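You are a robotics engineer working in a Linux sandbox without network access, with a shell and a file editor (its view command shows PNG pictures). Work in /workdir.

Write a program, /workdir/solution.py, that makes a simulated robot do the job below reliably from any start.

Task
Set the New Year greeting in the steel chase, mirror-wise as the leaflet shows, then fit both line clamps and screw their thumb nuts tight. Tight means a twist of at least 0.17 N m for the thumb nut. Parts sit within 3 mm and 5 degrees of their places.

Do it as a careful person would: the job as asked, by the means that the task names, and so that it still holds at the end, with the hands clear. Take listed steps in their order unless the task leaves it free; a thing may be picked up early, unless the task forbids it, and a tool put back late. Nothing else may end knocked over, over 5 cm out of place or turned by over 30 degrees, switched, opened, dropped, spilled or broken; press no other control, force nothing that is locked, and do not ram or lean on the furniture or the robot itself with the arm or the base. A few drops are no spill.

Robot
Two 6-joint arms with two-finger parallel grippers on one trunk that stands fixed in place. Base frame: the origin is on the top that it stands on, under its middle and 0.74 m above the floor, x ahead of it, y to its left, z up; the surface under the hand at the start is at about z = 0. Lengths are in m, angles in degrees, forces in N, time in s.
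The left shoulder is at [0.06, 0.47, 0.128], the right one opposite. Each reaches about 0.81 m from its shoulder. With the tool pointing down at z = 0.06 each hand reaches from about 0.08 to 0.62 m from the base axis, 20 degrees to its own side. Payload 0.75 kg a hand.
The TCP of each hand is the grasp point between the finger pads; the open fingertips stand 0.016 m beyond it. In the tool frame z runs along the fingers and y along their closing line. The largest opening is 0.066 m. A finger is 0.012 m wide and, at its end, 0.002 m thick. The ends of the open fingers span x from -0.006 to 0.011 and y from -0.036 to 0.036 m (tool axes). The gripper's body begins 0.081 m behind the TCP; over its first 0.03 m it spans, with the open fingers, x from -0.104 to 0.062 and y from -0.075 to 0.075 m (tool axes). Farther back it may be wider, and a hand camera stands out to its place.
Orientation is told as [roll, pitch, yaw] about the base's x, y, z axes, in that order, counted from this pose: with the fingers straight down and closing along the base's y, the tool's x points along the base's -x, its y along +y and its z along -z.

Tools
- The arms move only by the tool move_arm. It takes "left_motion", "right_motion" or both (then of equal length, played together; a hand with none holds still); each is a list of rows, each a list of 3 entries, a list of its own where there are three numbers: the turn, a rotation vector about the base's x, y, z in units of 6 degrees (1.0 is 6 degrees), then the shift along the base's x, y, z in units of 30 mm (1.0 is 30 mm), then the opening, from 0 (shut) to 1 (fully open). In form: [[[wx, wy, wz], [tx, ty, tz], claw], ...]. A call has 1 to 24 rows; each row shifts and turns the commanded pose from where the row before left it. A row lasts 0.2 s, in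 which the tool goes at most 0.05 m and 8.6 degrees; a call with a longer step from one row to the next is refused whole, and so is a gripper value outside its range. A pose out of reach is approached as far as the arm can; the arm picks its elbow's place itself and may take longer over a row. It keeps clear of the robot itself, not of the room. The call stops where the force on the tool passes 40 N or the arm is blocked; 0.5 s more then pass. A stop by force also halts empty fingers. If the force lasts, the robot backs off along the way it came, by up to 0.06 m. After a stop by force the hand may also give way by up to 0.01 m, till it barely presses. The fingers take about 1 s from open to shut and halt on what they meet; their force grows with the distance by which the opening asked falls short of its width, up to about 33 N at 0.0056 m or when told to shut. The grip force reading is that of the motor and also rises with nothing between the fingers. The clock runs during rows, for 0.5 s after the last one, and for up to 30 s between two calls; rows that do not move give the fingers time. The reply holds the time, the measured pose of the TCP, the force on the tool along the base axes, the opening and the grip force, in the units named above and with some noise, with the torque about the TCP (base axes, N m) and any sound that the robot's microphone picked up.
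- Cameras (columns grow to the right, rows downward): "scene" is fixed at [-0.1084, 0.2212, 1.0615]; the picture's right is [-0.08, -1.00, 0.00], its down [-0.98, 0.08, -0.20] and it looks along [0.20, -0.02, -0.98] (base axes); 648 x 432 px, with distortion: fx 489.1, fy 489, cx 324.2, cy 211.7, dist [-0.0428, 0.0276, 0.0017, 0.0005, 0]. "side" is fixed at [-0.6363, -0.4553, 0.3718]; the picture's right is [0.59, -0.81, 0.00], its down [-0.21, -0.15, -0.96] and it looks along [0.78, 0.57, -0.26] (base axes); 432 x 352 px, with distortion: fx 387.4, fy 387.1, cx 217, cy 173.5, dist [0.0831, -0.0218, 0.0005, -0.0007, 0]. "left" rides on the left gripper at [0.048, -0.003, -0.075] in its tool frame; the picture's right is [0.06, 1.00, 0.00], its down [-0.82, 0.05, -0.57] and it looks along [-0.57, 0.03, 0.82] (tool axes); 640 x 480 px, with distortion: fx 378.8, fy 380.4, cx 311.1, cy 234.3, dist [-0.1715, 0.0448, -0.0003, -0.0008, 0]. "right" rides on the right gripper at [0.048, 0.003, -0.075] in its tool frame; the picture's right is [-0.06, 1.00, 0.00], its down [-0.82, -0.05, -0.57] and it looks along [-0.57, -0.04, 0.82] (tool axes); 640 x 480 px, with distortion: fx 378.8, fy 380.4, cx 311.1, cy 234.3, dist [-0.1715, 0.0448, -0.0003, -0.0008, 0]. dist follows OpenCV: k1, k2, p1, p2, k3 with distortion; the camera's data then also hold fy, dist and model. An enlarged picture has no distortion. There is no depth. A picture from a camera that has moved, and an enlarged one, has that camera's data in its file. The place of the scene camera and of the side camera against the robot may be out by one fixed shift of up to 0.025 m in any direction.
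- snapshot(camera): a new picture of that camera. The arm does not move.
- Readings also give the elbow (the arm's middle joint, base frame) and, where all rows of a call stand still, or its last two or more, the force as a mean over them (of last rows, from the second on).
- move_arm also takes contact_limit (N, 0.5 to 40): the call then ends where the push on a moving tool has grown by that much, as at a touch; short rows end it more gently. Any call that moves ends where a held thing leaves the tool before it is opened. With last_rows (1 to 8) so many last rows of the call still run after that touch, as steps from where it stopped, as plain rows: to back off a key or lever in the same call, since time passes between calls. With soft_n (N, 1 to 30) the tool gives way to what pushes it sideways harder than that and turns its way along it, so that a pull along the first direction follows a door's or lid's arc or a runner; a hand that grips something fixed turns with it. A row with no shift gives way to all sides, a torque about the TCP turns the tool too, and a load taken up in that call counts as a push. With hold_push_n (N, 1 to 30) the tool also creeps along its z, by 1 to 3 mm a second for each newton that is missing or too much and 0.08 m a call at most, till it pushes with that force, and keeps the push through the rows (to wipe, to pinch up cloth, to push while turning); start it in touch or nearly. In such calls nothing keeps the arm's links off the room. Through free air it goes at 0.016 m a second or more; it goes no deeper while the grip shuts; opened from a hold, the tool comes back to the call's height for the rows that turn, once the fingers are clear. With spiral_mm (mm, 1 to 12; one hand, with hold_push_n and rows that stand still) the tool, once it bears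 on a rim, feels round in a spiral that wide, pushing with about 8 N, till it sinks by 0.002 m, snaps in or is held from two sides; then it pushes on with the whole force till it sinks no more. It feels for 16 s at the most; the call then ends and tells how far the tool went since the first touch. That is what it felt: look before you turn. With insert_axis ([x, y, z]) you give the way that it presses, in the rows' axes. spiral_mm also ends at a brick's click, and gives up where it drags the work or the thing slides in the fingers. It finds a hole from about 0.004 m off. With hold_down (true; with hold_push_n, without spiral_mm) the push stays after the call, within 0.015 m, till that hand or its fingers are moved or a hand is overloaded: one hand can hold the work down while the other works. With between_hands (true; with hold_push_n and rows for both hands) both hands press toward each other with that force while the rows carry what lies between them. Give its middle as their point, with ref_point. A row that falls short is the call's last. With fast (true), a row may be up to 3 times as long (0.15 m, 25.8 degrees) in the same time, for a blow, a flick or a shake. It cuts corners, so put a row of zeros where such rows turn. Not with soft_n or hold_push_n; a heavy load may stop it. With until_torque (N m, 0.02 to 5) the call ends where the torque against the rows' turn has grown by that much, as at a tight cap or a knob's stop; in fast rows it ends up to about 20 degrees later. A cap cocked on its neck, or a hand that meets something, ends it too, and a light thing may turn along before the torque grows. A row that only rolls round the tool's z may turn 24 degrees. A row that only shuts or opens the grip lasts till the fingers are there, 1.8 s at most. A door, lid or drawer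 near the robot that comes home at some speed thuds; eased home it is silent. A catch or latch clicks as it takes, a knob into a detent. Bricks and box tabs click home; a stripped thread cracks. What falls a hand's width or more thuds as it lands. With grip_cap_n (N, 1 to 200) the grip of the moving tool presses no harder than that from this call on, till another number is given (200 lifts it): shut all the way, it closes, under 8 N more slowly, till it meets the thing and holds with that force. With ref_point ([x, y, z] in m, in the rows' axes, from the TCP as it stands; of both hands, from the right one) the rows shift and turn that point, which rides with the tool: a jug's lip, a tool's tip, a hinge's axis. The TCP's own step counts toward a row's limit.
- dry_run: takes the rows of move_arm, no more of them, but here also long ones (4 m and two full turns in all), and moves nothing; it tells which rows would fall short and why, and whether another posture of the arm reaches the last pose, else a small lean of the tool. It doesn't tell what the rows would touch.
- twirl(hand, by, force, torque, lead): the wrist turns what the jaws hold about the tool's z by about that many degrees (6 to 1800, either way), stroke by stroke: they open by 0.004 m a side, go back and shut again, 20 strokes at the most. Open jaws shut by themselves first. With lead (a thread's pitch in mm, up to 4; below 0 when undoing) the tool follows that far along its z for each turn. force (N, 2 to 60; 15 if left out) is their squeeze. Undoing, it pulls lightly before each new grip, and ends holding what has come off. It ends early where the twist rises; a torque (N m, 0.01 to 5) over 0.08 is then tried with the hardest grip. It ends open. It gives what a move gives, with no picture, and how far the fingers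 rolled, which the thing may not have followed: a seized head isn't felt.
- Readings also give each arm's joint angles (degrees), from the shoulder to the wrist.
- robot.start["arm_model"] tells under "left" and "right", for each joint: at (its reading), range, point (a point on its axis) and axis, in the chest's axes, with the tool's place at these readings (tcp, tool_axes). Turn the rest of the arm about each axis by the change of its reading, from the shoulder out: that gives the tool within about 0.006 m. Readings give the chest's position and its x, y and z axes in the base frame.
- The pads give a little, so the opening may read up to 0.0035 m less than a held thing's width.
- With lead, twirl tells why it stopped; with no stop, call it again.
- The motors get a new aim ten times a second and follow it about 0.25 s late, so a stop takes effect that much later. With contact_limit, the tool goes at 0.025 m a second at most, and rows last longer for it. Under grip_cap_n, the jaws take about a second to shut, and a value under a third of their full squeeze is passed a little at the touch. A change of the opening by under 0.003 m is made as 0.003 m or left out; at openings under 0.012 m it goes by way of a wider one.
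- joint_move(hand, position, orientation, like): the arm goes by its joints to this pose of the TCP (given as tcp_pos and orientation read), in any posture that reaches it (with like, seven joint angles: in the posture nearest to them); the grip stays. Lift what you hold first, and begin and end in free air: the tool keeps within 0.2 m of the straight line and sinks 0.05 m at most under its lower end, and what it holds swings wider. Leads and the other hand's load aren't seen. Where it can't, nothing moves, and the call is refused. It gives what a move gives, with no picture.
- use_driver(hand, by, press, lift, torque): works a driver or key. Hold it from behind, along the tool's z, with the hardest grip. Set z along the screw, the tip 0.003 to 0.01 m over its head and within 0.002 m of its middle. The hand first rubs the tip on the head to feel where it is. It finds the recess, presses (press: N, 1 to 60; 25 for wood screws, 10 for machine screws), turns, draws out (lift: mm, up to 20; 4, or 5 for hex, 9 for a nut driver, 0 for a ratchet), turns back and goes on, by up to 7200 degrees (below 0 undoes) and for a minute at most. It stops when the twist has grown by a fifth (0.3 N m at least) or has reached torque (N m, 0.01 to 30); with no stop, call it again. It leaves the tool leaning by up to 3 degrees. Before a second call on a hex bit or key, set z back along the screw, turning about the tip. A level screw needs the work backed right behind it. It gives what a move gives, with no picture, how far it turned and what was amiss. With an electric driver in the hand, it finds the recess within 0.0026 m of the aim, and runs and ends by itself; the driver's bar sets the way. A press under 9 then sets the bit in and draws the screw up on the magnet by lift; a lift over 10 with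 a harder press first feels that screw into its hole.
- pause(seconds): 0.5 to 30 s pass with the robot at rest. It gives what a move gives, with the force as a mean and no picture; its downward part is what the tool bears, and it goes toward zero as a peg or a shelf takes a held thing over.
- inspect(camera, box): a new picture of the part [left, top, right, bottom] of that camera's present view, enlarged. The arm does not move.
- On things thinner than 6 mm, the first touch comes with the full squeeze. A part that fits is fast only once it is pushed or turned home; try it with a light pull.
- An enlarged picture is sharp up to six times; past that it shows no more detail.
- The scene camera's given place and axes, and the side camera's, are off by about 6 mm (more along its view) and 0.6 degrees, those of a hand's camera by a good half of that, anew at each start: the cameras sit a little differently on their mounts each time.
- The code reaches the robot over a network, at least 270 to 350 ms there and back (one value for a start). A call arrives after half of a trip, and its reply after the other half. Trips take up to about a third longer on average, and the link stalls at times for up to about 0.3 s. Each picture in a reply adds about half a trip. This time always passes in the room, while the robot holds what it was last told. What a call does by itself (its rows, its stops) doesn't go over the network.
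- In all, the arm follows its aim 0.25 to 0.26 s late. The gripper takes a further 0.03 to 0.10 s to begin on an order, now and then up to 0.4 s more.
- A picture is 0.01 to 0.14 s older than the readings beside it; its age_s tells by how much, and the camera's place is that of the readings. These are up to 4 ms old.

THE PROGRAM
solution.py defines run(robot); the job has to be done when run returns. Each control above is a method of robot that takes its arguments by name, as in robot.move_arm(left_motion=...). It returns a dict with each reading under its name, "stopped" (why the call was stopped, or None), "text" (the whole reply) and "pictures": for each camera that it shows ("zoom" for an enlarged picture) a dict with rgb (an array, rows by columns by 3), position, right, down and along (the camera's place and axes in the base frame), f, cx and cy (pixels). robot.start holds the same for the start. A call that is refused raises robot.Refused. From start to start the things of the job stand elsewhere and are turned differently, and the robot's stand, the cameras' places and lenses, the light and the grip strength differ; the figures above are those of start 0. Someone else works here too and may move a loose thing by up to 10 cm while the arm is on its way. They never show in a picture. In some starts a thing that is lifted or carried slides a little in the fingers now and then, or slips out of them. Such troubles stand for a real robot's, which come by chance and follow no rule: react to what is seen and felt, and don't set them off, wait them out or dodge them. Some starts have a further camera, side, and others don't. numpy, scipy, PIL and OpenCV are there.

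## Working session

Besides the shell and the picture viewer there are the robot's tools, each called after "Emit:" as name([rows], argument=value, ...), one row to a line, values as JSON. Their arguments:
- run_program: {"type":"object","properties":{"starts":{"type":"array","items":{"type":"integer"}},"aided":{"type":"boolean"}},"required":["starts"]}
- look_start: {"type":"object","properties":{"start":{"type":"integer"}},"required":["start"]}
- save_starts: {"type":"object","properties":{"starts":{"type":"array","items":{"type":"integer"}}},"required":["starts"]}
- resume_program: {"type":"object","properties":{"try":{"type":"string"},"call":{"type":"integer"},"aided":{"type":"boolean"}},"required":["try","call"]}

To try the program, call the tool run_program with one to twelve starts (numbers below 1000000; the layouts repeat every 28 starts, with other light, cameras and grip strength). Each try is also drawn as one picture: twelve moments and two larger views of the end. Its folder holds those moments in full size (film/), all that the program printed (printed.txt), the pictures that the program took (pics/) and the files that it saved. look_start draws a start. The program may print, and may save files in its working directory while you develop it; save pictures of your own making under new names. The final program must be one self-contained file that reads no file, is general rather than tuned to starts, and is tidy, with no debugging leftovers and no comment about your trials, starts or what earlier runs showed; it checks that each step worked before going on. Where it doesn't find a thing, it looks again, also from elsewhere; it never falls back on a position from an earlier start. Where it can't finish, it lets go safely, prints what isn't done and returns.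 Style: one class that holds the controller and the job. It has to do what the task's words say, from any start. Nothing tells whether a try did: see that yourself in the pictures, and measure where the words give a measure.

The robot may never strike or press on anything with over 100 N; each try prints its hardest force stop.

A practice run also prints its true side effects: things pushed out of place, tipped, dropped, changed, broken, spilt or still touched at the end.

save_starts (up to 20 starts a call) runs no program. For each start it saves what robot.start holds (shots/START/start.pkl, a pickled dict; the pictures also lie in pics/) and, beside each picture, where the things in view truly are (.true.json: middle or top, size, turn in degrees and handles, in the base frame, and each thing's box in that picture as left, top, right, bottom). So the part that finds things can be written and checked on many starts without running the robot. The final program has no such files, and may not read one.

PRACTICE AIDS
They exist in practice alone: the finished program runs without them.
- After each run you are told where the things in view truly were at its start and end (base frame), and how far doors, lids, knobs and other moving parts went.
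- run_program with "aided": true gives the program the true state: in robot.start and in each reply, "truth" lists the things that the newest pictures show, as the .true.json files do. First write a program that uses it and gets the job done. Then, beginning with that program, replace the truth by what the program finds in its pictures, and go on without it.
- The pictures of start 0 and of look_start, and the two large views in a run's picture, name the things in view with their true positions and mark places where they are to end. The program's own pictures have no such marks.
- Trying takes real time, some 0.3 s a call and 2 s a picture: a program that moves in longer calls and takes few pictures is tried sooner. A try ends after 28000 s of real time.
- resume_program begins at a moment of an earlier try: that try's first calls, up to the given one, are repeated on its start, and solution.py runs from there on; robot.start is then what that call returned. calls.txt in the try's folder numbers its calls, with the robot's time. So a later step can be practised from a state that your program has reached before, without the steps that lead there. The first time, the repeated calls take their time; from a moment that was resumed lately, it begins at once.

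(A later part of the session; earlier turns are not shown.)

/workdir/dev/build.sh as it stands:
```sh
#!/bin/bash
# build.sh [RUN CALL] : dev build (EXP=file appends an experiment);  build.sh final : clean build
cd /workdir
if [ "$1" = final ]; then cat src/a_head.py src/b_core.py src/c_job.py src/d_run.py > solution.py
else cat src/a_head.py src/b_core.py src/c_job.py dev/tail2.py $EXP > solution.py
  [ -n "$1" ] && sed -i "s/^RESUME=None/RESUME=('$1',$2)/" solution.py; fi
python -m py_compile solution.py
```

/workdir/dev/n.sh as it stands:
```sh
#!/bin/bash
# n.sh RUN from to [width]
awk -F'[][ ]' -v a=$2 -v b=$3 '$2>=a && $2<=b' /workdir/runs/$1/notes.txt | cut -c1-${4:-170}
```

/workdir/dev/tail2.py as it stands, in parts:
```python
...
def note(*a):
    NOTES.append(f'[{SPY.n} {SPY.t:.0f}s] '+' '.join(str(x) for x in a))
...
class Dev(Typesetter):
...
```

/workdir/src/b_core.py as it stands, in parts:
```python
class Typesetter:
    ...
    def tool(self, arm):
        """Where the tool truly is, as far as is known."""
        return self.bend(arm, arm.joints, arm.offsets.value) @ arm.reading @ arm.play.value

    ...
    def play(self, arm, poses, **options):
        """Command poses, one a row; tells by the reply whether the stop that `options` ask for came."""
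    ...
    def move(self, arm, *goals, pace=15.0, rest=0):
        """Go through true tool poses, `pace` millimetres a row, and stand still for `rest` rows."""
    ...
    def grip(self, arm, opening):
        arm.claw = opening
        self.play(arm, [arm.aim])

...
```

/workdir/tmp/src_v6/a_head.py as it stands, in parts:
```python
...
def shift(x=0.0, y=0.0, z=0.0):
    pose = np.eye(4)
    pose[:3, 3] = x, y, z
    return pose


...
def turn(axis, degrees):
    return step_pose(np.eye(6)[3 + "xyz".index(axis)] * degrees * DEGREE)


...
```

```bash
cd /workdir; cat > dev/exp16.py <<'E'
# torque baseline, noise and break-away
def tz(r,arm): return -np.dot(r[arm.name+'_ft_torque'],arm.reading[:3,2])
def steps(self,arm,by,n,inset=3.):
    out=[]
    for _ in range(n):
        r=self.play(arm,[arm.aim@shift(inset)@turn('z',by)@shift(-inset)]*4);out.append(f'{tz(r,arm):.2f}/{np.degrees(arm.joints[5]):.1f}')
    return ' '.join(out)
_wring=Dev.wring
def wring(self,arm,inset):
    r=_wring(self,arm,inset)
    note('STILL',steps(self,arm,0,6));note('BACK',steps(self,arm,-2,16))
    self.grip(arm,40);arm.goal=self.tool(arm);self.move(arm,shift(z=25)@arm.goal)
    note('AIR+',steps(self,arm,4,10));note('AIR0',steps(self,arm,0,6));note('AIR-',steps(self,arm,-2,10))
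    raise RuntimeError('end')
Dev.wring=wring
E
python - <<'E'
import pickle
for r in('034_start1011','034_start1008'): print(list(pickle.load(open(f'/workdir/runs/{r}/log.pkl','rb'))['saves'])[-4:])
E
grep -c . runs/034_start1011/notes.txt; grep -h "picked" runs/034_*/notes.txt | awk '{print int($NF)}' | sort | uniq -c; grep WRING runs/034_*/notes.txt | cut -c1-60
```

```text
[572, 628, 727, 783]
[530, 587, 692, 749]
481
     13 20
     33 21
      8 22
      6 24
     14 25
      5 29
     20 30
     13 31
     44 32
     62 33
runs/034_start1001/notes.txt:[598 790s]   WRING 0.33 0.19/23
runs/034_start1001/notes.txt:[762 989s]   WRING 0.35 0.11/23
runs/034_start1002/notes.txt:[591 770s]   WRING 0.32 0.13/23
runs/034_start1002/notes.txt:[763 982s]   WRING 0.35 0.18/23
runs/034_start1003/notes.txt:[589 786s]   WRING 0.34 0.08/23
runs/034_start1003/notes.txt:[747 986s]   WRING 0.34 0.19/23
runs/034_start1004/notes.txt:[574 770s]   WRING 0.4 0.19/23.
runs/034_start1004/notes.txt:[734 976s]   WRING 0.33 0.21/23
runs/034_start1005/notes.txt:[584 784s]   WRING 0.35 0.27/23
runs/034_start1005/notes.txt:[740 983s]   WRING 0.47 0.11/23
runs/034_start1007/notes.txt:[677 913s]   WRING 0.33 0.05/23
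runs/034_start1007/notes.txt:[830 1102s]   WRING 0.32 0.32/2
runs/034_start1008/notes.txt:[691 974s]   WRING 0.36 0.23/23
runs/034_start1008/notes.txt:[855 1193s]   WRING 0.29 0.22/2
runs/034_start1009/notes.txt:[681 985s]   WRING 0.28 0.05/23
runs/034_start1009/notes.txt:[845 1194s]   WRING 0.28 0.26/2
runs/034_start1010/notes.txt:[592 823s]   WRING 0.35 0.16/23
runs/034_start1010/notes.txt:[763 1050s]   WRING 0.32 0.12/2
runs/034_start1011/notes.txt:[726 1068s]   WRING 0.34 0.17/2
runs/034_start1011/notes.txt:[889 1282s]   WRING 0.31 0.17/2
runs/034_start18/notes.txt:[600 798s]   WRING 0.32 0.22/23.5
runs/034_start18/notes.txt:[765 1011s]   WRING 0.25 0.10/23.
```

```bash
cd /workdir; python -c "
import pickle;print(list(pickle.load(open('runs/034_start1009/log.pkl','rb'))['saves'])[-4:])"; EXP=dev/exp16.py dev/build.sh 034_start1009 $(python -c "
import pickle;print(list(pickle.load(open('runs/034_start1009/log.pkl','rb'))['saves'])[-3])"); grep -n "^RESUME" solution.py
```

```text
[516, 572, 682, 738]
1683:RESUME=('034_start1009',572)
```

Emit:
resume_program(try="034_start1009", call=572, aided=true)

```text
start 1009: the program ran to its end; ended at 1078 s after 164 calls; force stops 0; side effects: none; picture: runs/036_start1009/film.png
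truly, at the start (base frame, m): steel type chase middle [0.221, -0.006, 0.015], turned -119.0 degrees; blank spacer middle [0.211, -0.186, 0.017], turned -86.0 degrees; letter h type middle [0.177, 0.324, 0.019], turned -66.0 degrees; letter a type middle [0.107, 0.235, 0.019], turned -66.0 degrees; letter p type middle [0.161, -0.19, 0.019], turned -86.0 degrees; letter p type middle [0.04, 0.262, 0.019], turned -66.0 degrees; letter y type middle [0.174, 0.208, 0.019], turned -66.0 degrees; blank spacer middle [0.083, 0.167, 0.017], turned -66.0 degrees; line clamp middle [0.207, 0.256, 0.013], turned -66.0 degrees; star type middle [0.165, -0.242, 0.019], turned -86.0 degrees; figure two type middle [0.215, -0.238, 0.019], turned -86.0 degrees; figure nought type middle [0.119, -0.297, 0.019], turned -86.0 degrees; figure two type middle [0.061, 0.215, 0.019], turned -66.0 degrees; figure seven type middle [0.111, -0.193, 0.019], turned -86.0 degrees; star type middle [0.085, 0.283, 0.019], turned -66.0 degrees; line clamp middle [0.263, -0.21, 0.013], turned -86.0 degrees
truly, at the end (base frame, m): steel type chase middle [0.221, -0.006, 0.015], turned -119.0 degrees; blank spacer middle [0.217, -0.056, 0.018], turned -119.0 degrees; letter h type middle [0.224, -0.044, 0.02], turned -119.0 degrees; letter a type middle [0.232, -0.029, 0.02], turned -119.0 degrees; letter p type middle [0.24, -0.015, 0.02], turned -119.0 degrees; letter p type middle [0.247, -0.002, 0.02], turned -119.0 degrees; letter y type middle [0.254, 0.011, 0.02], turned -118.0 degrees; blank spacer middle [0.261, 0.023, 0.018], turned -119.0 degrees; line clamp middle [0.274, 0.048, 0.014], turned 60.0 degrees; star type middle [0.184, -0.03, 0.02], turned -119.0 degrees; figure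 two type middle [0.207, 0.012, 0.02], turned -119.0 degrees; figure nought type middle [0.2, 0.0, 0.02], turned -119.0 degrees; figure two type middle [0.193, -0.012, 0.02], turned -119.0 degrees; figure seven type middle [0.213, 0.024, 0.02], turned -119.0 degrees; star type middle [0.222, 0.039, 0.02], turned -119.0 degrees; line clamp middle [0.167, -0.06, 0.014], turned -119.0 degrees
                ~~~~~~~~~~~~~~~~~^^^^^^
  File "solution.py", line 1584, in screw_nut
    tight, seated = low and self.wring(arm, 3.0) > NUT_TORQUE + .07, False
                            ~~~~~~~~~~^^^^^^^^^^
  File "solution.py", line 1832, in wring
    raise RuntimeError('end')
RuntimeError: end

worst [1.4 1.  0. ]
cpu 3 setbacks []
```

```bash
cd /workdir; grep -E "WRING|STILL|BACK|AIR|roll" runs/036_start1009/notes.txt | cut -c1-260
```

```text
[612 848s]   roll False j -158.0 T 0.06 op 24.0
[620 867s]   roll False j -157.0 T 0.06 op 23.6
[628 886s]   roll False j -157.0 T 0.1 op 23.8
[636 904s]   roll False j -157.0 T 0.0 op 24.0
[644 923s]   roll False j -157.0 T 0.06 op 23.4
[652 942s]   roll False j -158.0 T -0.03 op 24.0
[660 956s]   roll True j 102.0 T -0.12 op 23.6
[685 995s]   WRING 0.28 0.03/23.6 0.07/23.6 0.07/23.6 0.02/23.6 0.02/23.6 0.04/23.5 0.08/23.5 0.18/23.5 0.20/23.5 0.27/23.5 0.28/23.6 0.23/23.8 0.22/24.0 0.22/24.0 0.15/24.0 0.11/23.8 0.12/23.6 0.23/23.5
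[691 1005s] STILL 0.21/-24.0 0.22/-24.0 0.16/-24.1 0.19/-24.1 0.17/-24.2 0.20/-24.2
[707 1031s] BACK -0.20/-23.7 -0.21/-22.1 -0.32/-20.5 -0.21/-17.9 -0.20/-15.7 -0.16/-14.2 -0.09/-11.5 -0.14/-9.8 -0.05/-7.7 -0.01/-5.5 -0.04/-3.7 -0.10/-1.9 -0.12/0.0 -0.10/2.2 -0.08/4.1 -0.04/6.4
[719 1051s] AIR+ 0.02/3.5 0.03/-0.6 -0.02/-4.7 0.06/-8.6 -0.02/-12.6 -0.02/-16.9 0.00/-20.7 0.01/-24.8 0.01/-28.5 -0.01/-32.5
[725 1061s] AIR0 -0.02/-32.5 -0.03/-32.5 0.03/-32.5 -0.02/-32.5 -0.02/-32.5 -0.01/-32.5
[735 1078s] AIR- 0.01/-30.9 -0.00/-29.0 -0.04/-27.1 -0.01/-24.9 0.02/-23.1 0.02/-21.0 -0.05/-19.4 -0.02/-16.7 -0.03/-15.1 -0.01/-13.1
```

```bash
cd /workdir; dev/build.sh; grep -n "^RESUME" solution.py; grep -c "def wring" solution.py; python - <<'E'
used=list(range(28))+[31,37,38,40,48,53,54,56]+list(range(1001,1012))
print(sorted((s%28) for s in range(1001,1012)))
E
```

```text
1683:RESUME=None
2
[0, 1, 2, 3, 21, 22, 23, 24, 25, 26, 27]
```

Emit:
run_program(starts=[1012,1013,1014,1015,1016,1017,1018,1019,1020,1021,1022,1023], aided=true)

```text
start 1012: the program ran to its end; ended at 983 s after 750 calls; force stops 0; side effects: none; picture: runs/037_start1012/film.png
truly, at the start (base frame, m): steel type chase middle [0.237, 0.043, 0.015], turned -56.0 degrees; blank spacer middle [0.253, -0.158, 0.017], turned -65.0 degrees; letter h type middle [0.297, 0.351, 0.019], turned -78.0 degrees; letter a type middle [0.21, 0.279, 0.019], turned -78.0 degrees; letter p type middle [0.208, -0.179, 0.019], turned -65.0 degrees; letter p type middle [0.151, 0.319, 0.019], turned -78.0 degrees; letter y type middle [0.27, 0.239, 0.019], turned -78.0 degrees; blank spacer middle [0.173, 0.217, 0.017], turned -78.0 degrees; line clamp middle [0.313, 0.278, 0.013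], turned -78.0 degrees; star type middle [0.23, -0.226, 0.019], turned -65.0 degrees; figure two type middle [0.275, -0.205, 0.019], turned -65.0 degrees; figure nought type middle [0.207, -0.294, 0.019], turned -65.0 degrees; figure two type middle [0.162, 0.268, 0.019], turned -78.0 degrees; figure seven type middle [0.163, -0.2, 0.019], turned -65.0 degrees; star type middle [0.199, 0.33, 0.019], turned -78.0 degrees; line clamp middle [0.31, -0.161, 0.013], turned -65.0 degrees
truly, at the end (base frame, m): steel type chase middle [0.237, 0.043, 0.015], turned -57.0 degrees; blank spacer middle [0.231, 0.091, 0.018], turned -56.0 degrees; letter h type middle [0.272, 0.027, 0.02], turned -57.0 degrees; letter a type middle [0.263, 0.041, 0.02], turned -57.0 degrees; letter p type middle [0.246, 0.067, 0.02], turned -57.0 degrees; letter p type middle [0.254, 0.055, 0.02], turned -57.0 degrees; letter y type middle [0.238, 0.08, 0.02], turned -57.0 degrees; blank spacer middle [0.28, 0.016, 0.018], turned -57.0 degrees; line clamp middle [0.214, 0.115, 0.014], turned 123.0 degrees; star type middle [0.24, 0.0, 0.02], turned -56.0 degrees; figure two type middle [0.23, 0.015, 0.02], turned -56.0 degrees; figure nought type middle [0.222, 0.027, 0.02], turned -57.0 degrees; figure two type middle [0.215, 0.038, 0.02], turned -57.0 degrees; figure seven type middle [0.208, 0.049, 0.02], turned -57.0 degrees; star type middle [0.198, 0.064, 0.02], turned -57.0 degrees; line clamp middle [0.259, -0.03, 0.014], turned -57.0 degrees
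The greeting is set, both clamps are fitted and both nuts are tight.
worst [1.3 1.  0. ]
cpu 72 setbacks ['117:the A is not where it was', '240:the right arm does not get there']

start 1013: the program ran to its end; ended at 1011 s after 760 calls; force stops 0; side effects: none; picture: runs/037_start1013/film.png
truly, at the start (base frame, m): steel type chase middle [0.283, 0.031, 0.015], turned -95.0 degrees; blank spacer middle [0.197, -0.192, 0.017], turned -104.0 degrees; letter h type middle [0.309, 0.386, 0.019], turned -59.0 degrees; letter a type middle [0.25, 0.29, 0.019], turned -59.0 degrees; letter p type middle [0.149, -0.18, 0.019], turned -104.0 degrees; letter p type middle [0.181, 0.309, 0.019], turned -59.0 degrees; letter y type middle [0.32, 0.271, 0.019], turned -59.0 degrees; blank spacer middle [0.234, 0.22, 0.017], turned -59.0 degrees; line clamp middle [0.348, 0.322, 0.013], turned -59.0 degrees; star type middle [0.136, -0.23, 0.019], turned -104.0 degrees; figure two type middle [0.184, -0.243, 0.019], turned -104.0 degrees; figure nought type middle [0.074, -0.268, 0.019], turned -104.0 degrees; figure two type middle [0.207, 0.264, 0.019], turned -59.0 degrees; figure seven type middle [0.1, -0.167, 0.019], turned -104.0 degrees; star type middle [0.223, 0.334, 0.019], turned -59.0 degrees; line clamp middle [0.239, -0.232, 0.013], turned -104.0 degrees
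truly, at the end (base frame, m): steel type chase middle [0.283, 0.031, 0.015], turned -95.0 degrees; blank spacer middle [0.299, -0.017, 0.018], turned -95.0 degrees; letter h type middle [0.301, -0.003, 0.02], turned -96.0 degrees; letter a type middle [0.302, 0.014, 0.02], turned -96.0 degrees; letter p type middle [0.305, 0.044, 0.02], turned -96.0 degrees; letter p type middle [0.304, 0.03, 0.02], turned -96.0 degrees; letter y type middle [0.306, 0.06, 0.02], turned -95.0 degrees; blank spacer middle [0.307, 0.073, 0.018], turned -95.0 degrees; line clamp middle [0.31, 0.103, 0.014], turned 85.0 degrees; star type middle [0.258, -0.006, 0.02], turned -95.0 degrees; figure two type middle [0.26, 0.013, 0.02], turned -95.0 degrees; figure nought type middle [0.261, 0.027, 0.02], turned -95.0 degrees; figure two type middle [0.263, 0.041, 0.02], turned -95.0 degrees; figure seven type middle [0.264, 0.054, 0.02], turned -95.0 degrees; star type middle [0.265, 0.072, 0.02], turned -95.0 degrees; line clamp middle [0.255, -0.041, 0.014], turned -95.0 degrees
The greeting is set, both clamps are fitted and both nuts are tight.
worst [1.1 1.  0. ]
cpu 67 setbacks []

start 1014: the program ran to its end; ended at 1012 s after 783 calls; force stops 0; side effects: none; picture: runs/037_start1014/film.png
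truly, at the start (base frame, m): steel type chase middle [0.189, 0.041, 0.015], turned -99.0 degrees; blank spacer middle [0.072, -0.143, 0.017], turned -92.0 degrees; letter h type middle [0.215, 0.316, 0.019], turned -89.0 degrees; letter a type middle [0.116, 0.263, 0.019], turned -89.0 degrees; letter p type middle [0.022, -0.142, 0.019], turned -92.0 degrees; letter p type middle [0.065, 0.314, 0.019], turned -89.0 degrees; letter y type middle [0.167, 0.212, 0.019], turned -89.0 degrees; blank spacer middle [0.067, 0.21, 0.017], turned -89.0 degrees; line clamp middle [0.217, 0.242, 0.013], turned -89.0 degrees; star type middle [0.021, -0.194, 0.019], turned -92.0 degrees; figure two type middle [0.071, -0.195, 0.019], turned -92.0 degrees; figure nought type middle [-0.031, -0.244, 0.019], turned -92.0 degrees; figure two type middle [0.066, 0.262, 0.019], turned -89.0 degrees; figure seven type middle [-0.028, -0.14, 0.019], turned -92.0 degrees; star type middle [0.115, 0.315, 0.019], turned -89.0 degrees; line clamp middle [0.121, -0.172, 0.013], turned -92.0 degrees
truly, at the end (base frame, m): steel type chase middle [0.189, 0.041, 0.015], turned -99.0 degrees; blank spacer middle [0.216, 0.082, 0.018], turned -99.0 degrees; letter h type middle [0.205, 0.006, 0.02], turned -99.0 degrees; letter a type middle [0.207, 0.023, 0.02], turned -99.0 degrees; letter p type middle [0.21, 0.039, 0.02], turned -99.0 degrees; letter p type middle [0.212, 0.053, 0.02], turned -99.0 degrees; letter y type middle [0.214, 0.068, 0.02], turned -99.0 degrees; blank spacer middle [0.203, -0.007, 0.018], turned -99.0 degrees; line clamp middle [0.221, 0.111, 0.014], turned 81.0 degrees; star type middle [0.163, 0.007, 0.02], turned -99.0 degrees; figure two type middle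 [0.165, 0.025, 0.02], turned -99.0 degrees; figure nought type middle [0.168, 0.039, 0.02], turned -99.0 degrees; figure two type middle [0.169, 0.053, 0.02], turned -98.0 degrees; figure seven type middle [0.171, 0.066, 0.02], turned -99.0 degrees; star type middle [0.174, 0.084, 0.02], turned -99.0 degrees; line clamp middle [0.157, -0.028, 0.014], turned -98.0 degrees
The greeting is set, both clamps are fitted and both nuts are tight.
worst [1.2 1.  0. ]
cpu 78 setbacks ['249:the star slipped out', '313:the 2 is not where it was']

start 1015: the program ran to its end; ended at 1056 s after 760 calls; force stops 0; side effects: none; picture: runs/037_start1015/film.png
truly, at the start (base frame, m): steel type chase middle [0.185, 0.007, 0.015], turned -86.0 degrees; blank spacer middle [0.092, -0.155, 0.017], turned -88.0 degrees; letter h type middle [0.235, 0.335, 0.019], turned -73.0 degrees; letter a type middle [0.154, 0.256, 0.019], turned -73.0 degrees; letter p type middle [0.042, -0.156, 0.019], turned -88.0 degrees; letter p type middle [0.091, 0.292, 0.019], turned -73.0 degrees; letter y type middle [0.217, 0.221, 0.019], turned -73.0 degrees; blank spacer middle [0.121, 0.192, 0.017], turned -73.0 degrees; line clamp middle [0.256, 0.263, 0.013], turned -73.0 degrees; star type middle [0.043, -0.208, 0.019], turned -88.0 degrees; figure two type middle [0.093, -0.207, 0.019], turned -88.0 degrees; figure nought type middle [-0.005, -0.261, 0.019], turned -88.0 degrees; figure two type middle [0.106, 0.242, 0.019], turned -73.0 degrees; figure seven type middle [-0.008, -0.158, 0.019], turned -88.0 degrees; star type middle [0.139, 0.306, 0.019], turned -73.0 degrees; line clamp middle [0.142, -0.181, 0.013], turned -88.0 degrees
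truly, at the end (base frame, m): steel type chase middle [0.185, 0.007, 0.015], turned -86.0 degrees; blank spacer middle [0.21, -0.037, 0.018], turned -86.0 degrees; letter h type middle [0.208, -0.024, 0.02], turned -86.0 degrees; letter a type middle [0.207, -0.007, 0.02], turned -86.0 degrees; letter p type middle [0.206, 0.009, 0.02], turned -86.0 degrees; letter p type middle [0.205, 0.024, 0.02], turned -86.0 degrees; letter y type middle [0.204, 0.039, 0.02], turned -86.0 degrees; blank spacer middle [0.203, 0.053, 0.018], turned -85.0 degrees; line clamp middle [0.2, 0.081, 0.014], turned 94.0 degrees; star type middle [0.167, -0.033, 0.02], turned -86.0 degrees; figure two type middle [0.164, 0.014, 0.02], turned -86.0 degrees; figure nought type middle [0.165, 0.0, 0.02], turned -86.0 degrees; figure two type middle [0.165, -0.014, 0.02], turned -86.0 degrees; figure seven type middle [0.162, 0.027, 0.02], turned -86.0 degrees; star type middle [0.161, 0.045, 0.02], turned -86.0 degrees; line clamp middle [0.17, -0.068, 0.014], turned -86.0 degrees
The greeting is set, both clamps are fitted and both nuts are tight.
worst [1.3 1.  0. ]
cpu 67 setbacks []

start 1016: the program ran to its end; ended at 1004 s after 748 calls; force stops 0; side effects: none; picture: runs/037_start1016/film.png
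truly, at the start (base frame, m): steel type chase middle [0.243, 0.047, 0.015], turned -106.0 degrees; blank spacer middle [0.308, -0.145, 0.017], turned -83.0 degrees; letter h type middle [0.35, 0.375, 0.019], turned -81.0 degrees; letter a type middle [0.26, 0.307, 0.019], turned -81.0 degrees; letter p type middle [0.258, -0.151, 0.019], turned -83.0 degrees; letter p type middle [0.202, 0.351, 0.019], turned -81.0 degrees; letter y type middle [0.317, 0.264, 0.019], turned -81.0 degrees; blank spacer middle [0.219, 0.248, 0.017], turned -81.0 degrees; line clamp middle [0.362, 0.301, 0.013], turned -81.0 degrees; star type middle [0.265, -0.203, 0.019], turned -83.0 degrees; figure two type middle [0.314, -0.197, 0.019], turned -83.0 degrees; figure nought type middle [0.222, -0.261, 0.019], turned -83.0 degrees; figure two type middle [0.21, 0.299, 0.019], turned -81.0 degrees; figure seven type middle [0.209, -0.158, 0.019], turned -83.0 degrees; star type middle [0.251, 0.359, 0.019], turned -81.0 degrees; line clamp middle [0.361, -0.166, 0.013], turned -83.0 degrees
truly, at the end (base frame, m): steel type chase middle [0.243, 0.047, 0.015], turned -106.0 degrees; blank spacer middle [0.275, 0.084, 0.018], turned -105.0 degrees; letter h type middle [0.254, 0.01, 0.02], turned -106.0 degrees; letter a type middle [0.259, 0.026, 0.02], turned -106.0 degrees; letter p type middle [0.267, 0.056, 0.02], turned -106.0 degrees; letter p type middle [0.263, 0.042, 0.02], turned -106.0 degrees; letter y type middle [0.271, 0.071, 0.02], turned -106.0 degrees; blank spacer middle [0.251, -0.003, 0.018], turned -106.0 degrees; line clamp middle [0.283, 0.112, 0.014], turned 74.0 degrees; star type middle [0.212, 0.016, 0.02], turned -106.0 degrees; figure two type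 middle [0.217, 0.033, 0.02], turned -106.0 degrees; figure nought type middle [0.221, 0.047, 0.02], turned -106.0 degrees; figure two type middle [0.225, 0.061, 0.02], turned -106.0 degrees; figure seven type middle [0.228, 0.074, 0.02], turned -106.0 degrees; star type middle [0.233, 0.091, 0.02], turned -106.0 degrees; line clamp middle [0.203, -0.018, 0.014], turned -106.0 degrees
The greeting is set, both clamps are fitted and both nuts are tight.
worst [1.1 1.  0. ]
cpu 73 setbacks []

start 1017: the program ran to its end; ended at 1050 s after 801 calls; force stops 0; side effects: none; picture: runs/037_start1017/film.png
truly, at the start (base frame, m): steel type chase middle [0.159, 0.067, 0.015], turned -124.0 degrees; blank spacer middle [0.247, -0.156, 0.017], turned -95.0 degrees; letter h type middle [0.327, 0.37, 0.019], turned -90.0 degrees; letter a type middle [0.227, 0.319, 0.019], turned -90.0 degrees; letter p type middle [0.197, -0.151, 0.019], turned -95.0 degrees; letter p type middle [0.177, 0.371, 0.019], turned -90.0 degrees; letter y type middle [0.276, 0.267, 0.019], turned -90.0 degrees; blank spacer middle [0.176, 0.267, 0.017], turned -90.0 degrees; line clamp middle [0.326, 0.296, 0.013], turned -90.0 degrees; star type middle [0.193, -0.203, 0.019], turned -95.0 degrees; figure two type middle [0.243, -0.208, 0.019], turned -95.0 degrees; figure nought type middle [0.138, -0.251, 0.019], turned -95.0 degrees; figure two type middle [0.177, 0.319, 0.019], turned -90.0 degrees; figure seven type middle [0.148, -0.147, 0.019], turned -95.0 degrees; star type middle [0.227, 0.371, 0.019], turned -90.0 degrees; line clamp middle [0.295, -0.188, 0.013], turned -95.0 degrees
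truly, at the end (base frame, m): steel type chase middle [0.157, 0.069, 0.015], turned -124.0 degrees; blank spacer middle [0.2, 0.094, 0.018], turned -124.0 degrees; letter h type middle [0.157, 0.03, 0.02], turned -124.0 degrees; letter a type middle [0.166, 0.045, 0.02], turned -124.0 degrees; letter p type middle [0.175, 0.058, 0.02], turned -124.0 degrees; letter p type middle [0.184, 0.07, 0.02], turned -124.0 degrees; letter y type middle [0.192, 0.083, 0.02], turned -124.0 degrees; blank spacer middle [0.149, 0.019, 0.018], turned -124.0 degrees; line clamp middle [0.216, 0.118, 0.014], turned 56.0 degrees; star type middle [0.118, 0.049, 0.02], turned -124.0 degrees; figure two type middle [0.129, 0.064, 0.02], turned -124.0 degrees; figure nought type middle [0.137, 0.076, 0.02], turned -124.0 degrees; figure two type middle [0.145, 0.088, 0.02], turned -124.0 degrees; figure seven type middle [0.152, 0.099, 0.02], turned -124.0 degrees; star type middle [0.162, 0.114, 0.02], turned -124.0 degrees; line clamp middle [0.099, 0.02, 0.014], turned -124.0 degrees
The greeting is set, both clamps are fitted and both nuts are tight.
worst [1.3 0.  0. ]
cpu 71 setbacks ['601:the nut slipped out', '769:the right arm does not get there']

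start 1018: the program ran to its end; ended at 627 s after 429 calls; force stops 0; side effects: none; picture: runs/037_start1018/film.png
truly, at the start (base frame, m): steel type chase middle [0.129, 0.009, 0.015], turned -80.0 degrees; blank spacer middle [0.2, -0.188, 0.017], turned -103.0 degrees; letter h type middle [0.185, 0.326, 0.019], turned -90.0 degrees; letter a type middle [0.085, 0.274, 0.019], turned -90.0 degrees; letter p type middle [0.151, -0.177, 0.019], turned -103.0 degrees; letter p type middle [0.035, 0.326, 0.019], turned -90.0 degrees; letter y type middle [0.135, 0.222, 0.019], turned -90.0 degrees; blank spacer middle [0.035, 0.222, 0.017], turned -90.0 degrees; line clamp middle [0.185, 0.251, 0.013], turned -90.0 degrees; star type middle [0.139, -0.227, 0.019], turned -103.0 degrees; figure two type middle [0.188, -0.239, 0.019], turned -103.0 degrees; figure nought type middle [0.078, -0.267, 0.019], turned -103.0 degrees; figure two type middle [0.035, 0.274, 0.019], turned -90.0 degrees; figure seven type middle [0.102, -0.165, 0.019], turned -103.0 degrees; star type middle [0.085, 0.326, 0.019], turned -90.0 degrees; line clamp middle [0.242, -0.227, 0.013], turned -103.0 degrees
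truly, at the end (base frame, m): steel type chase middle [0.129, 0.009, 0.015], turned -80.0 degrees; blank spacer middle [0.142, 0.056, 0.018], turned -80.0 degrees; letter h type middle [0.156, -0.019, 0.02], turned -80.0 degrees; letter a type middle [0.152, -0.002, 0.02], turned -80.0 degrees; letter p type middle [0.15, 0.013, 0.02], turned -80.0 degrees; letter p type middle [0.148, 0.028, 0.02], turned -80.0 degrees; letter y type middle [0.145, 0.043, 0.02], turned -80.0 degrees; blank spacer middle [0.158, -0.033, 0.018], turned -80.0 degrees; line clamp middle [0.185, 0.251, 0.013], turned -90.0 degrees; star type middle [0.102, 0.045, 0.02], turned -80.0 degrees; figure two type middle [0.108, 0.014, 0.02], turned -80.0 degrees; figure nought type middle [0.11, -0.001, 0.02], turned -80.0 degrees; figure two type middle [0.034, 0.222, 0.019], turned 83.0 degrees; figure seven type middle [0.105, 0.027, 0.02], turned -80.0 degrees; star type middle [0.128, 0.276, 0.019], turned -92.0 degrees; line clamp middle [0.242, -0.227, 0.013], turned -103.0 degrees
~~~~~^^^^^^^^^^^^^^^^
  File "solution.py", line 1643, in persist
    return action()
  File "solution.py", line 1787, in carry_out
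    if len(SETBACKS)>LIMIT: raise RuntimeError('too many setbacks')
                            ^^^^^^^^^^^^^^^^^^^^^^^^^^^^^^^^^^^^^^^
RuntimeError: too many setbacks

worst [200.4 170.    0. ]
cpu 64 setbacks ['236:the space does not sit in its place', '371:the 2 slipped out', '427:no grip takes the 2 straight to its place', '428:no grip takes the 2 straight to its place', '428:no grip takes the 2 straight to its place', '428:no grip takes the 2 straight to its place', '428:no grip takes the 2 straight to its place', '428:no grip takes the 2 straight to its place', '428:no grip takes the 2 straight to its place', '428:no grip takes the 2 straight to its place', '428:no grip takes the 2 straight to its place']

start 1019: the program ran to its end; ended at 1121 s after 831 calls; force stops 0; side effects: none; picture: runs/037_start1019/film.png
truly, at the start (base frame, m): steel type chase middle [0.189, 0.022, 0.015], turned -102.0 degrees; blank spacer middle [0.206, -0.163, 0.017], turned -90.0 degrees; letter h type middle [0.225, 0.324, 0.019], turned -80.0 degrees; letter a type middle [0.135, 0.255, 0.019], turned -80.0 degrees; letter p type middle [0.156, -0.163, 0.019], turned -90.0 degrees; letter p type middle [0.077, 0.297, 0.019], turned -80.0 degrees; letter y type middle [0.194, 0.212, 0.019], turned -80.0 degrees; blank spacer middle [0.095, 0.195, 0.017], turned -80.0 degrees; line clamp middle [0.238, 0.25, 0.013], turned -80.0 degrees; star type middle [0.156, -0.215, 0.019], turned -90.0 degrees; figure two type middle [0.206, -0.215, 0.019], turned -90.0 degrees; figure nought type middle [0.105, -0.267, 0.019], turned -90.0 degrees; figure two type middle [0.086, 0.246, 0.019], turned -80.0 degrees; figure seven type middle [0.106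, -0.163, 0.019], turned -90.0 degrees; star type middle [0.126, 0.306, 0.019], turned -80.0 degrees; line clamp middle [0.256, -0.191, 0.013], turned -90.0 degrees
truly, at the end (base frame, m): steel type chase middle [0.188, 0.022, 0.015], turned -102.0 degrees; blank spacer middle [0.2, -0.027, 0.018], turned -102.0 degrees; letter h type middle [0.203, -0.014, 0.02], turned -102.0 degrees; letter a type middle [0.206, 0.003, 0.02], turned -102.0 degrees; letter p type middle [0.209, 0.019, 0.02], turned -102.0 degrees; letter p type middle [0.212, 0.033, 0.02], turned -102.0 degrees; letter y type middle [0.215, 0.048, 0.02], turned -102.0 degrees; blank spacer middle [0.218, 0.061, 0.018], turned -102.0 degrees; line clamp middle [0.224, 0.091, 0.014], turned 78.0 degrees; star type middle [0.16, -0.011, 0.02], turned -102.0 degrees; figure two type middle [0.164, 0.007, 0.02], turned -102.0 degrees; figure nought type middle [0.167, 0.021, 0.02], turned -102.0 degrees; figure two type middle [0.17, 0.034, 0.02], turned -101.0 degrees; figure seven type middle [0.172, 0.048, 0.02], turned -102.0 degrees; star type middle [0.176, 0.065, 0.02], turned -102.0 degrees; line clamp middle [0.153, -0.046, 0.014], turned -102.0 degrees
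The greeting is set, both clamps are fitted and both nuts are tight.
worst [1.3 1.  0. ]
cpu 115 setbacks []

start 1020: the program ran to its end; ended at 978 s after 756 calls; force stops 0; side effects: none; picture: runs/037_start1020/film.png
truly, at the start (base frame, m): steel type chase middle [0.179, 0.03, 0.015], turned -70.0 degrees; blank spacer middle [0.161, -0.166, 0.017], turned -63.0 degrees; letter h type middle [0.192, 0.346, 0.019], turned -75.0 degrees; letter a type middle [0.11, 0.269, 0.019], turned -75.0 degrees; letter p type middle [0.116, -0.188, 0.019], turned -63.0 degrees; letter p type middle [0.048, 0.306, 0.019], turned -75.0 degrees; letter y type middle [0.172, 0.232, 0.019], turned -75.0 degrees; blank spacer middle [0.075, 0.206, 0.017], turned -75.0 degrees; line clamp middle [0.212, 0.274, 0.013], turned -75.0 degrees; star type middle [0.139, -0.235, 0.019], turned -63.0 degrees; figure two type middle [0.184, -0.212, 0.019], turned -63.0 degrees; figure nought type middle [0.118, -0.303, 0.019], turned -63.0 degrees; figure two type middle [0.062, 0.256, 0.019], turned -75.0 degrees; figure seven type middle [0.071, -0.211, 0.019], turned -63.0 degrees; star type middle [0.096, 0.319, 0.019], turned -75.0 degrees; line clamp middle [0.218, -0.168, 0.013], turned -63.0 degrees
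truly, at the end (base frame, m): steel type chase middle [0.179, 0.03, 0.015], turned -70.0 degrees; blank spacer middle [0.183, 0.079, 0.018], turned -70.0 degrees; letter h type middle [0.209, 0.007, 0.02], turned -70.0 degrees; letter a type middle [0.204, 0.023, 0.02], turned -70.0 degrees; letter p type middle [0.193, 0.052, 0.02], turned -70.0 degrees; letter p type middle [0.198, 0.038, 0.02], turned -70.0 degrees; letter y type middle [0.188, 0.066, 0.02], turned -70.0 degrees; blank spacer middle [0.214, -0.006, 0.018], turned -70.0 degrees; line clamp middle [0.173, 0.107, 0.014], turned 110.0 degrees; star type middle [0.145, 0.06, 0.02], turned -70.0 degrees; figure two type middle [0.156, 0.031, 0.02], turned -70.0 degrees; figure nought type middle [0.161, 0.018, 0.02], turned -70.0 degrees; figure two type middle [0.166, 0.005, 0.02], turned -70.0 degrees; figure seven type middle [0.151, 0.044, 0.02], turned -70.0 degrees; star type middle [0.172, -0.012, 0.02], turned -70.0 degrees; line clamp middle [0.184, -0.046, 0.014], turned -70.0 degrees
The greeting is set, both clamps are fitted and both nuts are tight.
worst [1.6 0.  0. ]
cpu 69 setbacks ['435:the left arm does not get there']

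start 1021: the program ran to its end; ended at 1064 s after 766 calls; force stops 0; side effects: none; picture: runs/037_start1021/film.png
truly, at the start (base frame, m): steel type chase middle [0.284, 0.039, 0.015], turned -112.0 degrees; blank spacer middle [0.288, -0.195, 0.017], turned -92.0 degrees; letter h type middle [0.337, 0.323, 0.019], turned -98.0 degrees; letter a type middle [0.231, 0.286, 0.019], turned -98.0 degrees; letter p type middle [0.238, -0.193, 0.019], turned -92.0 degrees; letter p type middle [0.189, 0.345, 0.019], turned -98.0 degrees; letter y type middle [0.273, 0.227, 0.019], turned -98.0 degrees; blank spacer middle [0.174, 0.242, 0.017], turned -98.0 degrees; line clamp middle [0.327, 0.249, 0.013], turned -98.0 degrees; star type middle [0.236, -0.245, 0.019], turned -92.0 degrees; figure two type middle [0.286, -0.247, 0.019], turned -92.0 degrees; figure nought type middle [0.184, -0.296, 0.019], turned -92.0 degrees; figure two type middle [0.181, 0.293, 0.019], turned -98.0 degrees; figure seven type middle [0.188, -0.192, 0.019], turned -92.0 degrees; star type middle [0.238, 0.338, 0.019], turned -98.0 degrees; line clamp middle [0.337, -0.224, 0.013], turned -92.0 degrees
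truly, at the end (base frame, m): steel type chase middle [0.284, 0.039, 0.015], turned -112.0 degrees; blank spacer middle [0.286, -0.011, 0.018], turned -112.0 degrees; letter h type middle [0.291, 0.001, 0.02], turned -113.0 degrees; letter a type middle [0.298, 0.017, 0.02], turned -113.0 degrees; letter p type middle [0.309, 0.046, 0.02], turned -114.0 degrees; letter p type middle [0.304, 0.032, 0.02], turned -114.0 degrees; letter y type middle [0.315, 0.06, 0.02], turned -112.0 degrees; blank spacer middle [0.32, 0.072, 0.018], turned -112.0 degrees; line clamp middle [0.332, 0.1, 0.014], turned 68.0 degrees; star type middle [0.25, 0.012, 0.02], turned -112.0 degrees; figure two type middle [0.257, 0.029, 0.02], turned -112.0 degrees; figure nought type middle [0.263, 0.042, 0.02], turned -112.0 degrees; figure two type middle [0.268, 0.055, 0.02], turned -112.0 degrees; figure seven type middle [0.273, 0.067, 0.02], turned -112.0 degrees; star type middle [0.28, 0.084, 0.02], turned -113.0 degrees; line clamp middle [0.237, -0.021, 0.014], turned -112.0 degrees
The greeting is set, both clamps are fitted and both nuts are tight.
worst [1.2 2.  0. ]
cpu 71 setbacks []

start 1022: the program ran to its end; ended at 999 s after 747 calls; force stops 0; side effects: none; picture: runs/037_start1022/film.png
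truly, at the start (base frame, m): steel type chase middle [0.17, 0.002, 0.015], turned -97.0 degrees; blank spacer middle [0.15, -0.191, 0.017], turned -79.0 degrees; letter h type middle [0.311, 0.296, 0.019], turned -98.0 degrees; letter a type middle [0.204, 0.259, 0.019], turned -98.0 degrees; letter p type middle [0.101, -0.2, 0.019], turned -79.0 degrees; letter p type middle [0.162, 0.318, 0.019], turned -98.0 degrees; letter y type middle [0.246, 0.201, 0.019], turned -98.0 degrees; blank spacer middle [0.147, 0.215, 0.017], turned -98.0 degrees; line clamp middle [0.3, 0.222, 0.013], turned -98.0 degrees; star type middle [0.111, -0.251, 0.019], turned -79.0 degrees; figure two type middle [0.16, -0.242, 0.019], turned -79.0 degrees; figure nought type middle [0.071, -0.312, 0.019], turned -79.0 degrees; figure two type middle [0.155, 0.267, 0.019], turned -98.0 degrees; figure seven type middle [0.052, -0.21, 0.019], turned -79.0 degrees; star type middle [0.212, 0.311, 0.019], turned -98.0 degrees; line clamp middle [0.204, -0.209, 0.013], turned -79.0 degrees
truly, at the end (base frame, m): steel type chase middle [0.17, 0.002, 0.015], turned -97.0 degrees; blank spacer middle [0.185, -0.046, 0.018], turned -97.0 degrees; letter h type middle [0.187, -0.033, 0.02], turned -97.0 degrees; letter a type middle [0.189, -0.015, 0.02], turned -97.0 degrees; letter p type middle [0.191, 0.001, 0.02], turned -97.0 degrees; letter p type middle [0.193, 0.015, 0.02], turned -97.0 degrees; letter y type middle [0.195, 0.03, 0.02], turned -97.0 degrees; blank spacer middle [0.196, 0.043, 0.018], turned -97.0 degrees; line clamp middle [0.2, 0.073, 0.014], turned 83.0 degrees; star type middle [0.145, -0.033, 0.02], turned -97.0 degrees; figure two type middle [0.15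, 0.013, 0.02], turned -97.0 degrees; figure nought type middle [0.149, -0.001, 0.02], turned -97.0 degrees; figure two type middle [0.147, -0.014, 0.02], turned -97.0 degrees; figure seven type middle [0.152, 0.026, 0.02], turned -97.0 degrees; star type middle [0.154, 0.044, 0.02], turned -97.0 degrees; line clamp middle [0.141, -0.068, 0.014], turned -96.0 degrees
The greeting is set, both clamps are fitted and both nuts are tight.
worst [1.4 1.  0. ]
cpu 68 setbacks []

start 1023: the program ran to its end; ended at 1140 s after 795 calls; force stops 0; side effects: none; picture: runs/037_start1023/film.png
truly, at the start (base frame, m): steel type chase middle [0.251, 0.031, 0.015], turned -81.0 degrees; blank spacer middle [0.25, -0.159, 0.017], turned -65.0 degrees; letter h type middle [0.295, 0.384, 0.019], turned -73.0 degrees; letter a type middle [0.214, 0.305, 0.019], turned -73.0 degrees; letter p type middle [0.205, -0.18, 0.019], turned -65.0 degrees; letter p type middle [0.151, 0.34, 0.019], turned -73.0 degrees; letter y type middle [0.278, 0.27, 0.019], turned -73.0 degrees; blank spacer middle [0.182, 0.24, 0.017], turned -73.0 degrees; line clamp middle [0.317, 0.313, 0.013], turned -73.0 degrees; star type middle [0.226, -0.227, 0.019], turned -65.0 degrees; figure two type middle [0.272, -0.206, 0.019], turned -65.0 degrees; figure nought type middle [0.203, -0.295, 0.019], turned -65.0 degrees; figure two type middle [0.167, 0.29, 0.019], turned -73.0 degrees; figure seven type middle [0.159, -0.201, 0.019], turned -65.0 degrees; star type middle [0.199, 0.355, 0.019], turned -73.0 degrees; line clamp middle [0.307, -0.163, 0.013], turned -65.0 degrees
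truly, at the end (base frame, m): steel type chase middle [0.251, 0.031, 0.015], turned -81.0 degrees; blank spacer middle [0.278, -0.012, 0.018], turned -81.0 degrees; letter h type middle [0.276, 0.001, 0.02], turned -81.0 degrees; letter a type middle [0.274, 0.019, 0.02], turned -81.0 degrees; letter p type middle [0.269, 0.049, 0.02], turned -81.0 degrees; letter p type middle [0.271, 0.034, 0.02], turned -81.0 degrees; letter y type middle [0.267, 0.064, 0.02], turned -81.0 degrees; blank spacer middle [0.265, 0.077, 0.018], turned -82.0 degrees; line clamp middle [0.261, 0.106, 0.014], turned 98.0 degrees; star type middle [0.235, -0.01, 0.02], turned -81.0 degrees; figure two type middle [0.233, 0.008, 0.02], turned -81.0 degrees; figure nought type middle [0.231, 0.022, 0.02], turned -81.0 degrees; figure two type middle [0.229, 0.036, 0.02], turned -82.0 degrees; figure seven type middle [0.227, 0.049, 0.02], turned -82.0 degrees; star type middle [0.224, 0.067, 0.02], turned -82.0 degrees; line clamp middle [0.241, -0.045, 0.014], turned -82.0 degrees
The greeting is set, both clamps are fitted and both nuts are tight.
worst [1.7 1.  0. ]
cpu 72 setbacks []
```

```bash
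cd /workdir; dev/n.sh 037_start1018 355 428 200 | grep -v "track chase  OK" | cut -c1-200 | head -80
```

```text
[357 502s]    track 0  OK sh 0.89 vis 1.00 like 0.94 surp 0.2 [ 0.1 -0.   0.4  0.   0.   0. ]
[357 502s]   PLACED 0 [ 0.4 -0.   0.   0.   0.   0. ] chase [127.4   8.1 -80. ]
[357 502s] STEP 11 2
[361 509s]  plan left 2 cost 0.4 head -0 tilt 0 [ 32.5 268.4]
[364 514s]    spot [ 32.5 273.1] 16 2:0.72@33,272,7/-90
[364 514s]    track 2  OK sh 0.97 vis 1.00 like 0.92 surp 0.3 [ 0.3  0.  -0.7  0.   0.  -0. ]
[366 517s]    track 2  OK sh 0.91 vis 1.00 like 0.96 surp 0.9 [-0.1 -0.1 -0.2  0.   0.  -0. ]
[367 519s]   arrive [ 0.3 -0.2  1.5] calls 1
[368 519s]    track 2  OK sh 0.89 vis 1.00 like 0.96 surp 1.1 [ 0.1  0.1  0.4 -0.   0.1  0. ]
[369 521s]   picked [-0.5  0.  -2.2] op 17.2 N 20.2
[371 524s] STOP stopped in row 1 (left hand): the held thing left the tool; the commanded pose is now the 
[371 524s] SETBACK the 2 slipped out
[371 524s] STEP 11 2
[375 527s]    spot [ 32. 268.] 90 6:0.83@84,220,7/-90
[379 536s]    spot [ 31.5 255.4] 30 
[379 536s]  LUMP 2 [ 31.5 255.4] [ 30.3 253.7   7.   95.3] [22.9 18.5] true 2 [ 33. 254.  14.] tilt 90
[380 536s]  plan left lump cost 2.2 head 180 tilt 0 [ 30.6 250.2] -> [ 32.1 221.8   7. ] J [ 0. 46. 13.] [ -0.  47. -89.]
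[385 548s]   arrive [1.1 0.9 0.8] calls 1
[386 550s]   picked [-1.6  0.  -1.3] op 17.2 N 19.9
[391 560s]   release [-226.   -56.8    7.    -0.1   -0.1   73.7] err [ 0.9 -0.1  1.1] F [ 0.1  0.9 15.5] op 17.2
[398 572s]    spot [ 32.1 221.8] 30 
[398 572s]  LUMP 2 [ 32.1 221.8] [ 31.2 220.8   7.   -6.7] [23.4 18.4] true 2 [ 33. 222.  14.] tilt 90
[404 583s]   black 0 0.02
[409 592s]   black 180 0.4
[410 592s]  plan left lump cost 1.8 head -0 tilt -43 [ 23.4 221.7] -> [ 32.2 229.9  18.5] J [-40.  68. 146.] [-0. 84. -0.]
[415 600s]   arrive [ 0.6 -0.4 -0.4] calls 1
[416 601s]   picked [-0.7  0.   0. ] op 17.2 N 20.1
[421 613s]   release [-234.2  -54.7   19.    11.4   78.5  -13.9] err [0.8 0.4 1.6] F [2.  0.3 7.4] op 17.2
[427 621s]    spot [ 32.2 229.9] 30 2:0.82@32,221,7/84
[427 621s]  LUMP 2 [ 32.2 229.9] none true 2 [ 34. 222.  19.] tilt 0
[427 621s]  NO PLAN
[427 621s]  NO PLAN
[427 621s] SETBACK no grip takes the 2 straight to its place
[428 624s] STEP 11 2
[428 624s]  NO PLAN
[428 624s]  NO PLAN
[428 624s] SETBACK no grip takes the 2 straight to its place
[428 624s] STEP 11 2
[428 624s]  NO PLAN
[428 624s]  NO PLAN
[428 624s] SETBACK no grip takes the 2 straight to its place
[428 624s] STEP 11 2
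[428 624s]  NO PLAN
[428 624s]  NO PLAN
[428 624s] SETBACK no grip takes the 2 straight to its place
[428 624s] STEP 11 2
[428 624s]  NO PLAN
[428 624s]  NO PLAN
[428 624s] SETBACK no grip takes the 2 straight to its place
[428 624s] STEP 11 2
[428 624s]  NO PLAN
[428 624s]  NO PLAN
[428 624s] SETBACK no grip takes the 2 straight to its place
[428 624s] STEP 11 2
[428 624s]  NO PLAN
[428 624s]  NO PLAN
[428 624s] SETBACK no grip takes the 2 straight to its place
[428 624s] STEP 11 2
[428 624s]  NO PLAN
[428 624s]  NO PLAN
[428 624s] SETBACK no grip takes the 2 straight to its place
[428 624s] STEP 11 2
[428 624s]  NO PLAN
[428 624s]  NO PLAN
[428 624s] SETBACK no grip takes the 2 straight to its place
[428 624s] Traceback (most recent call last):
```

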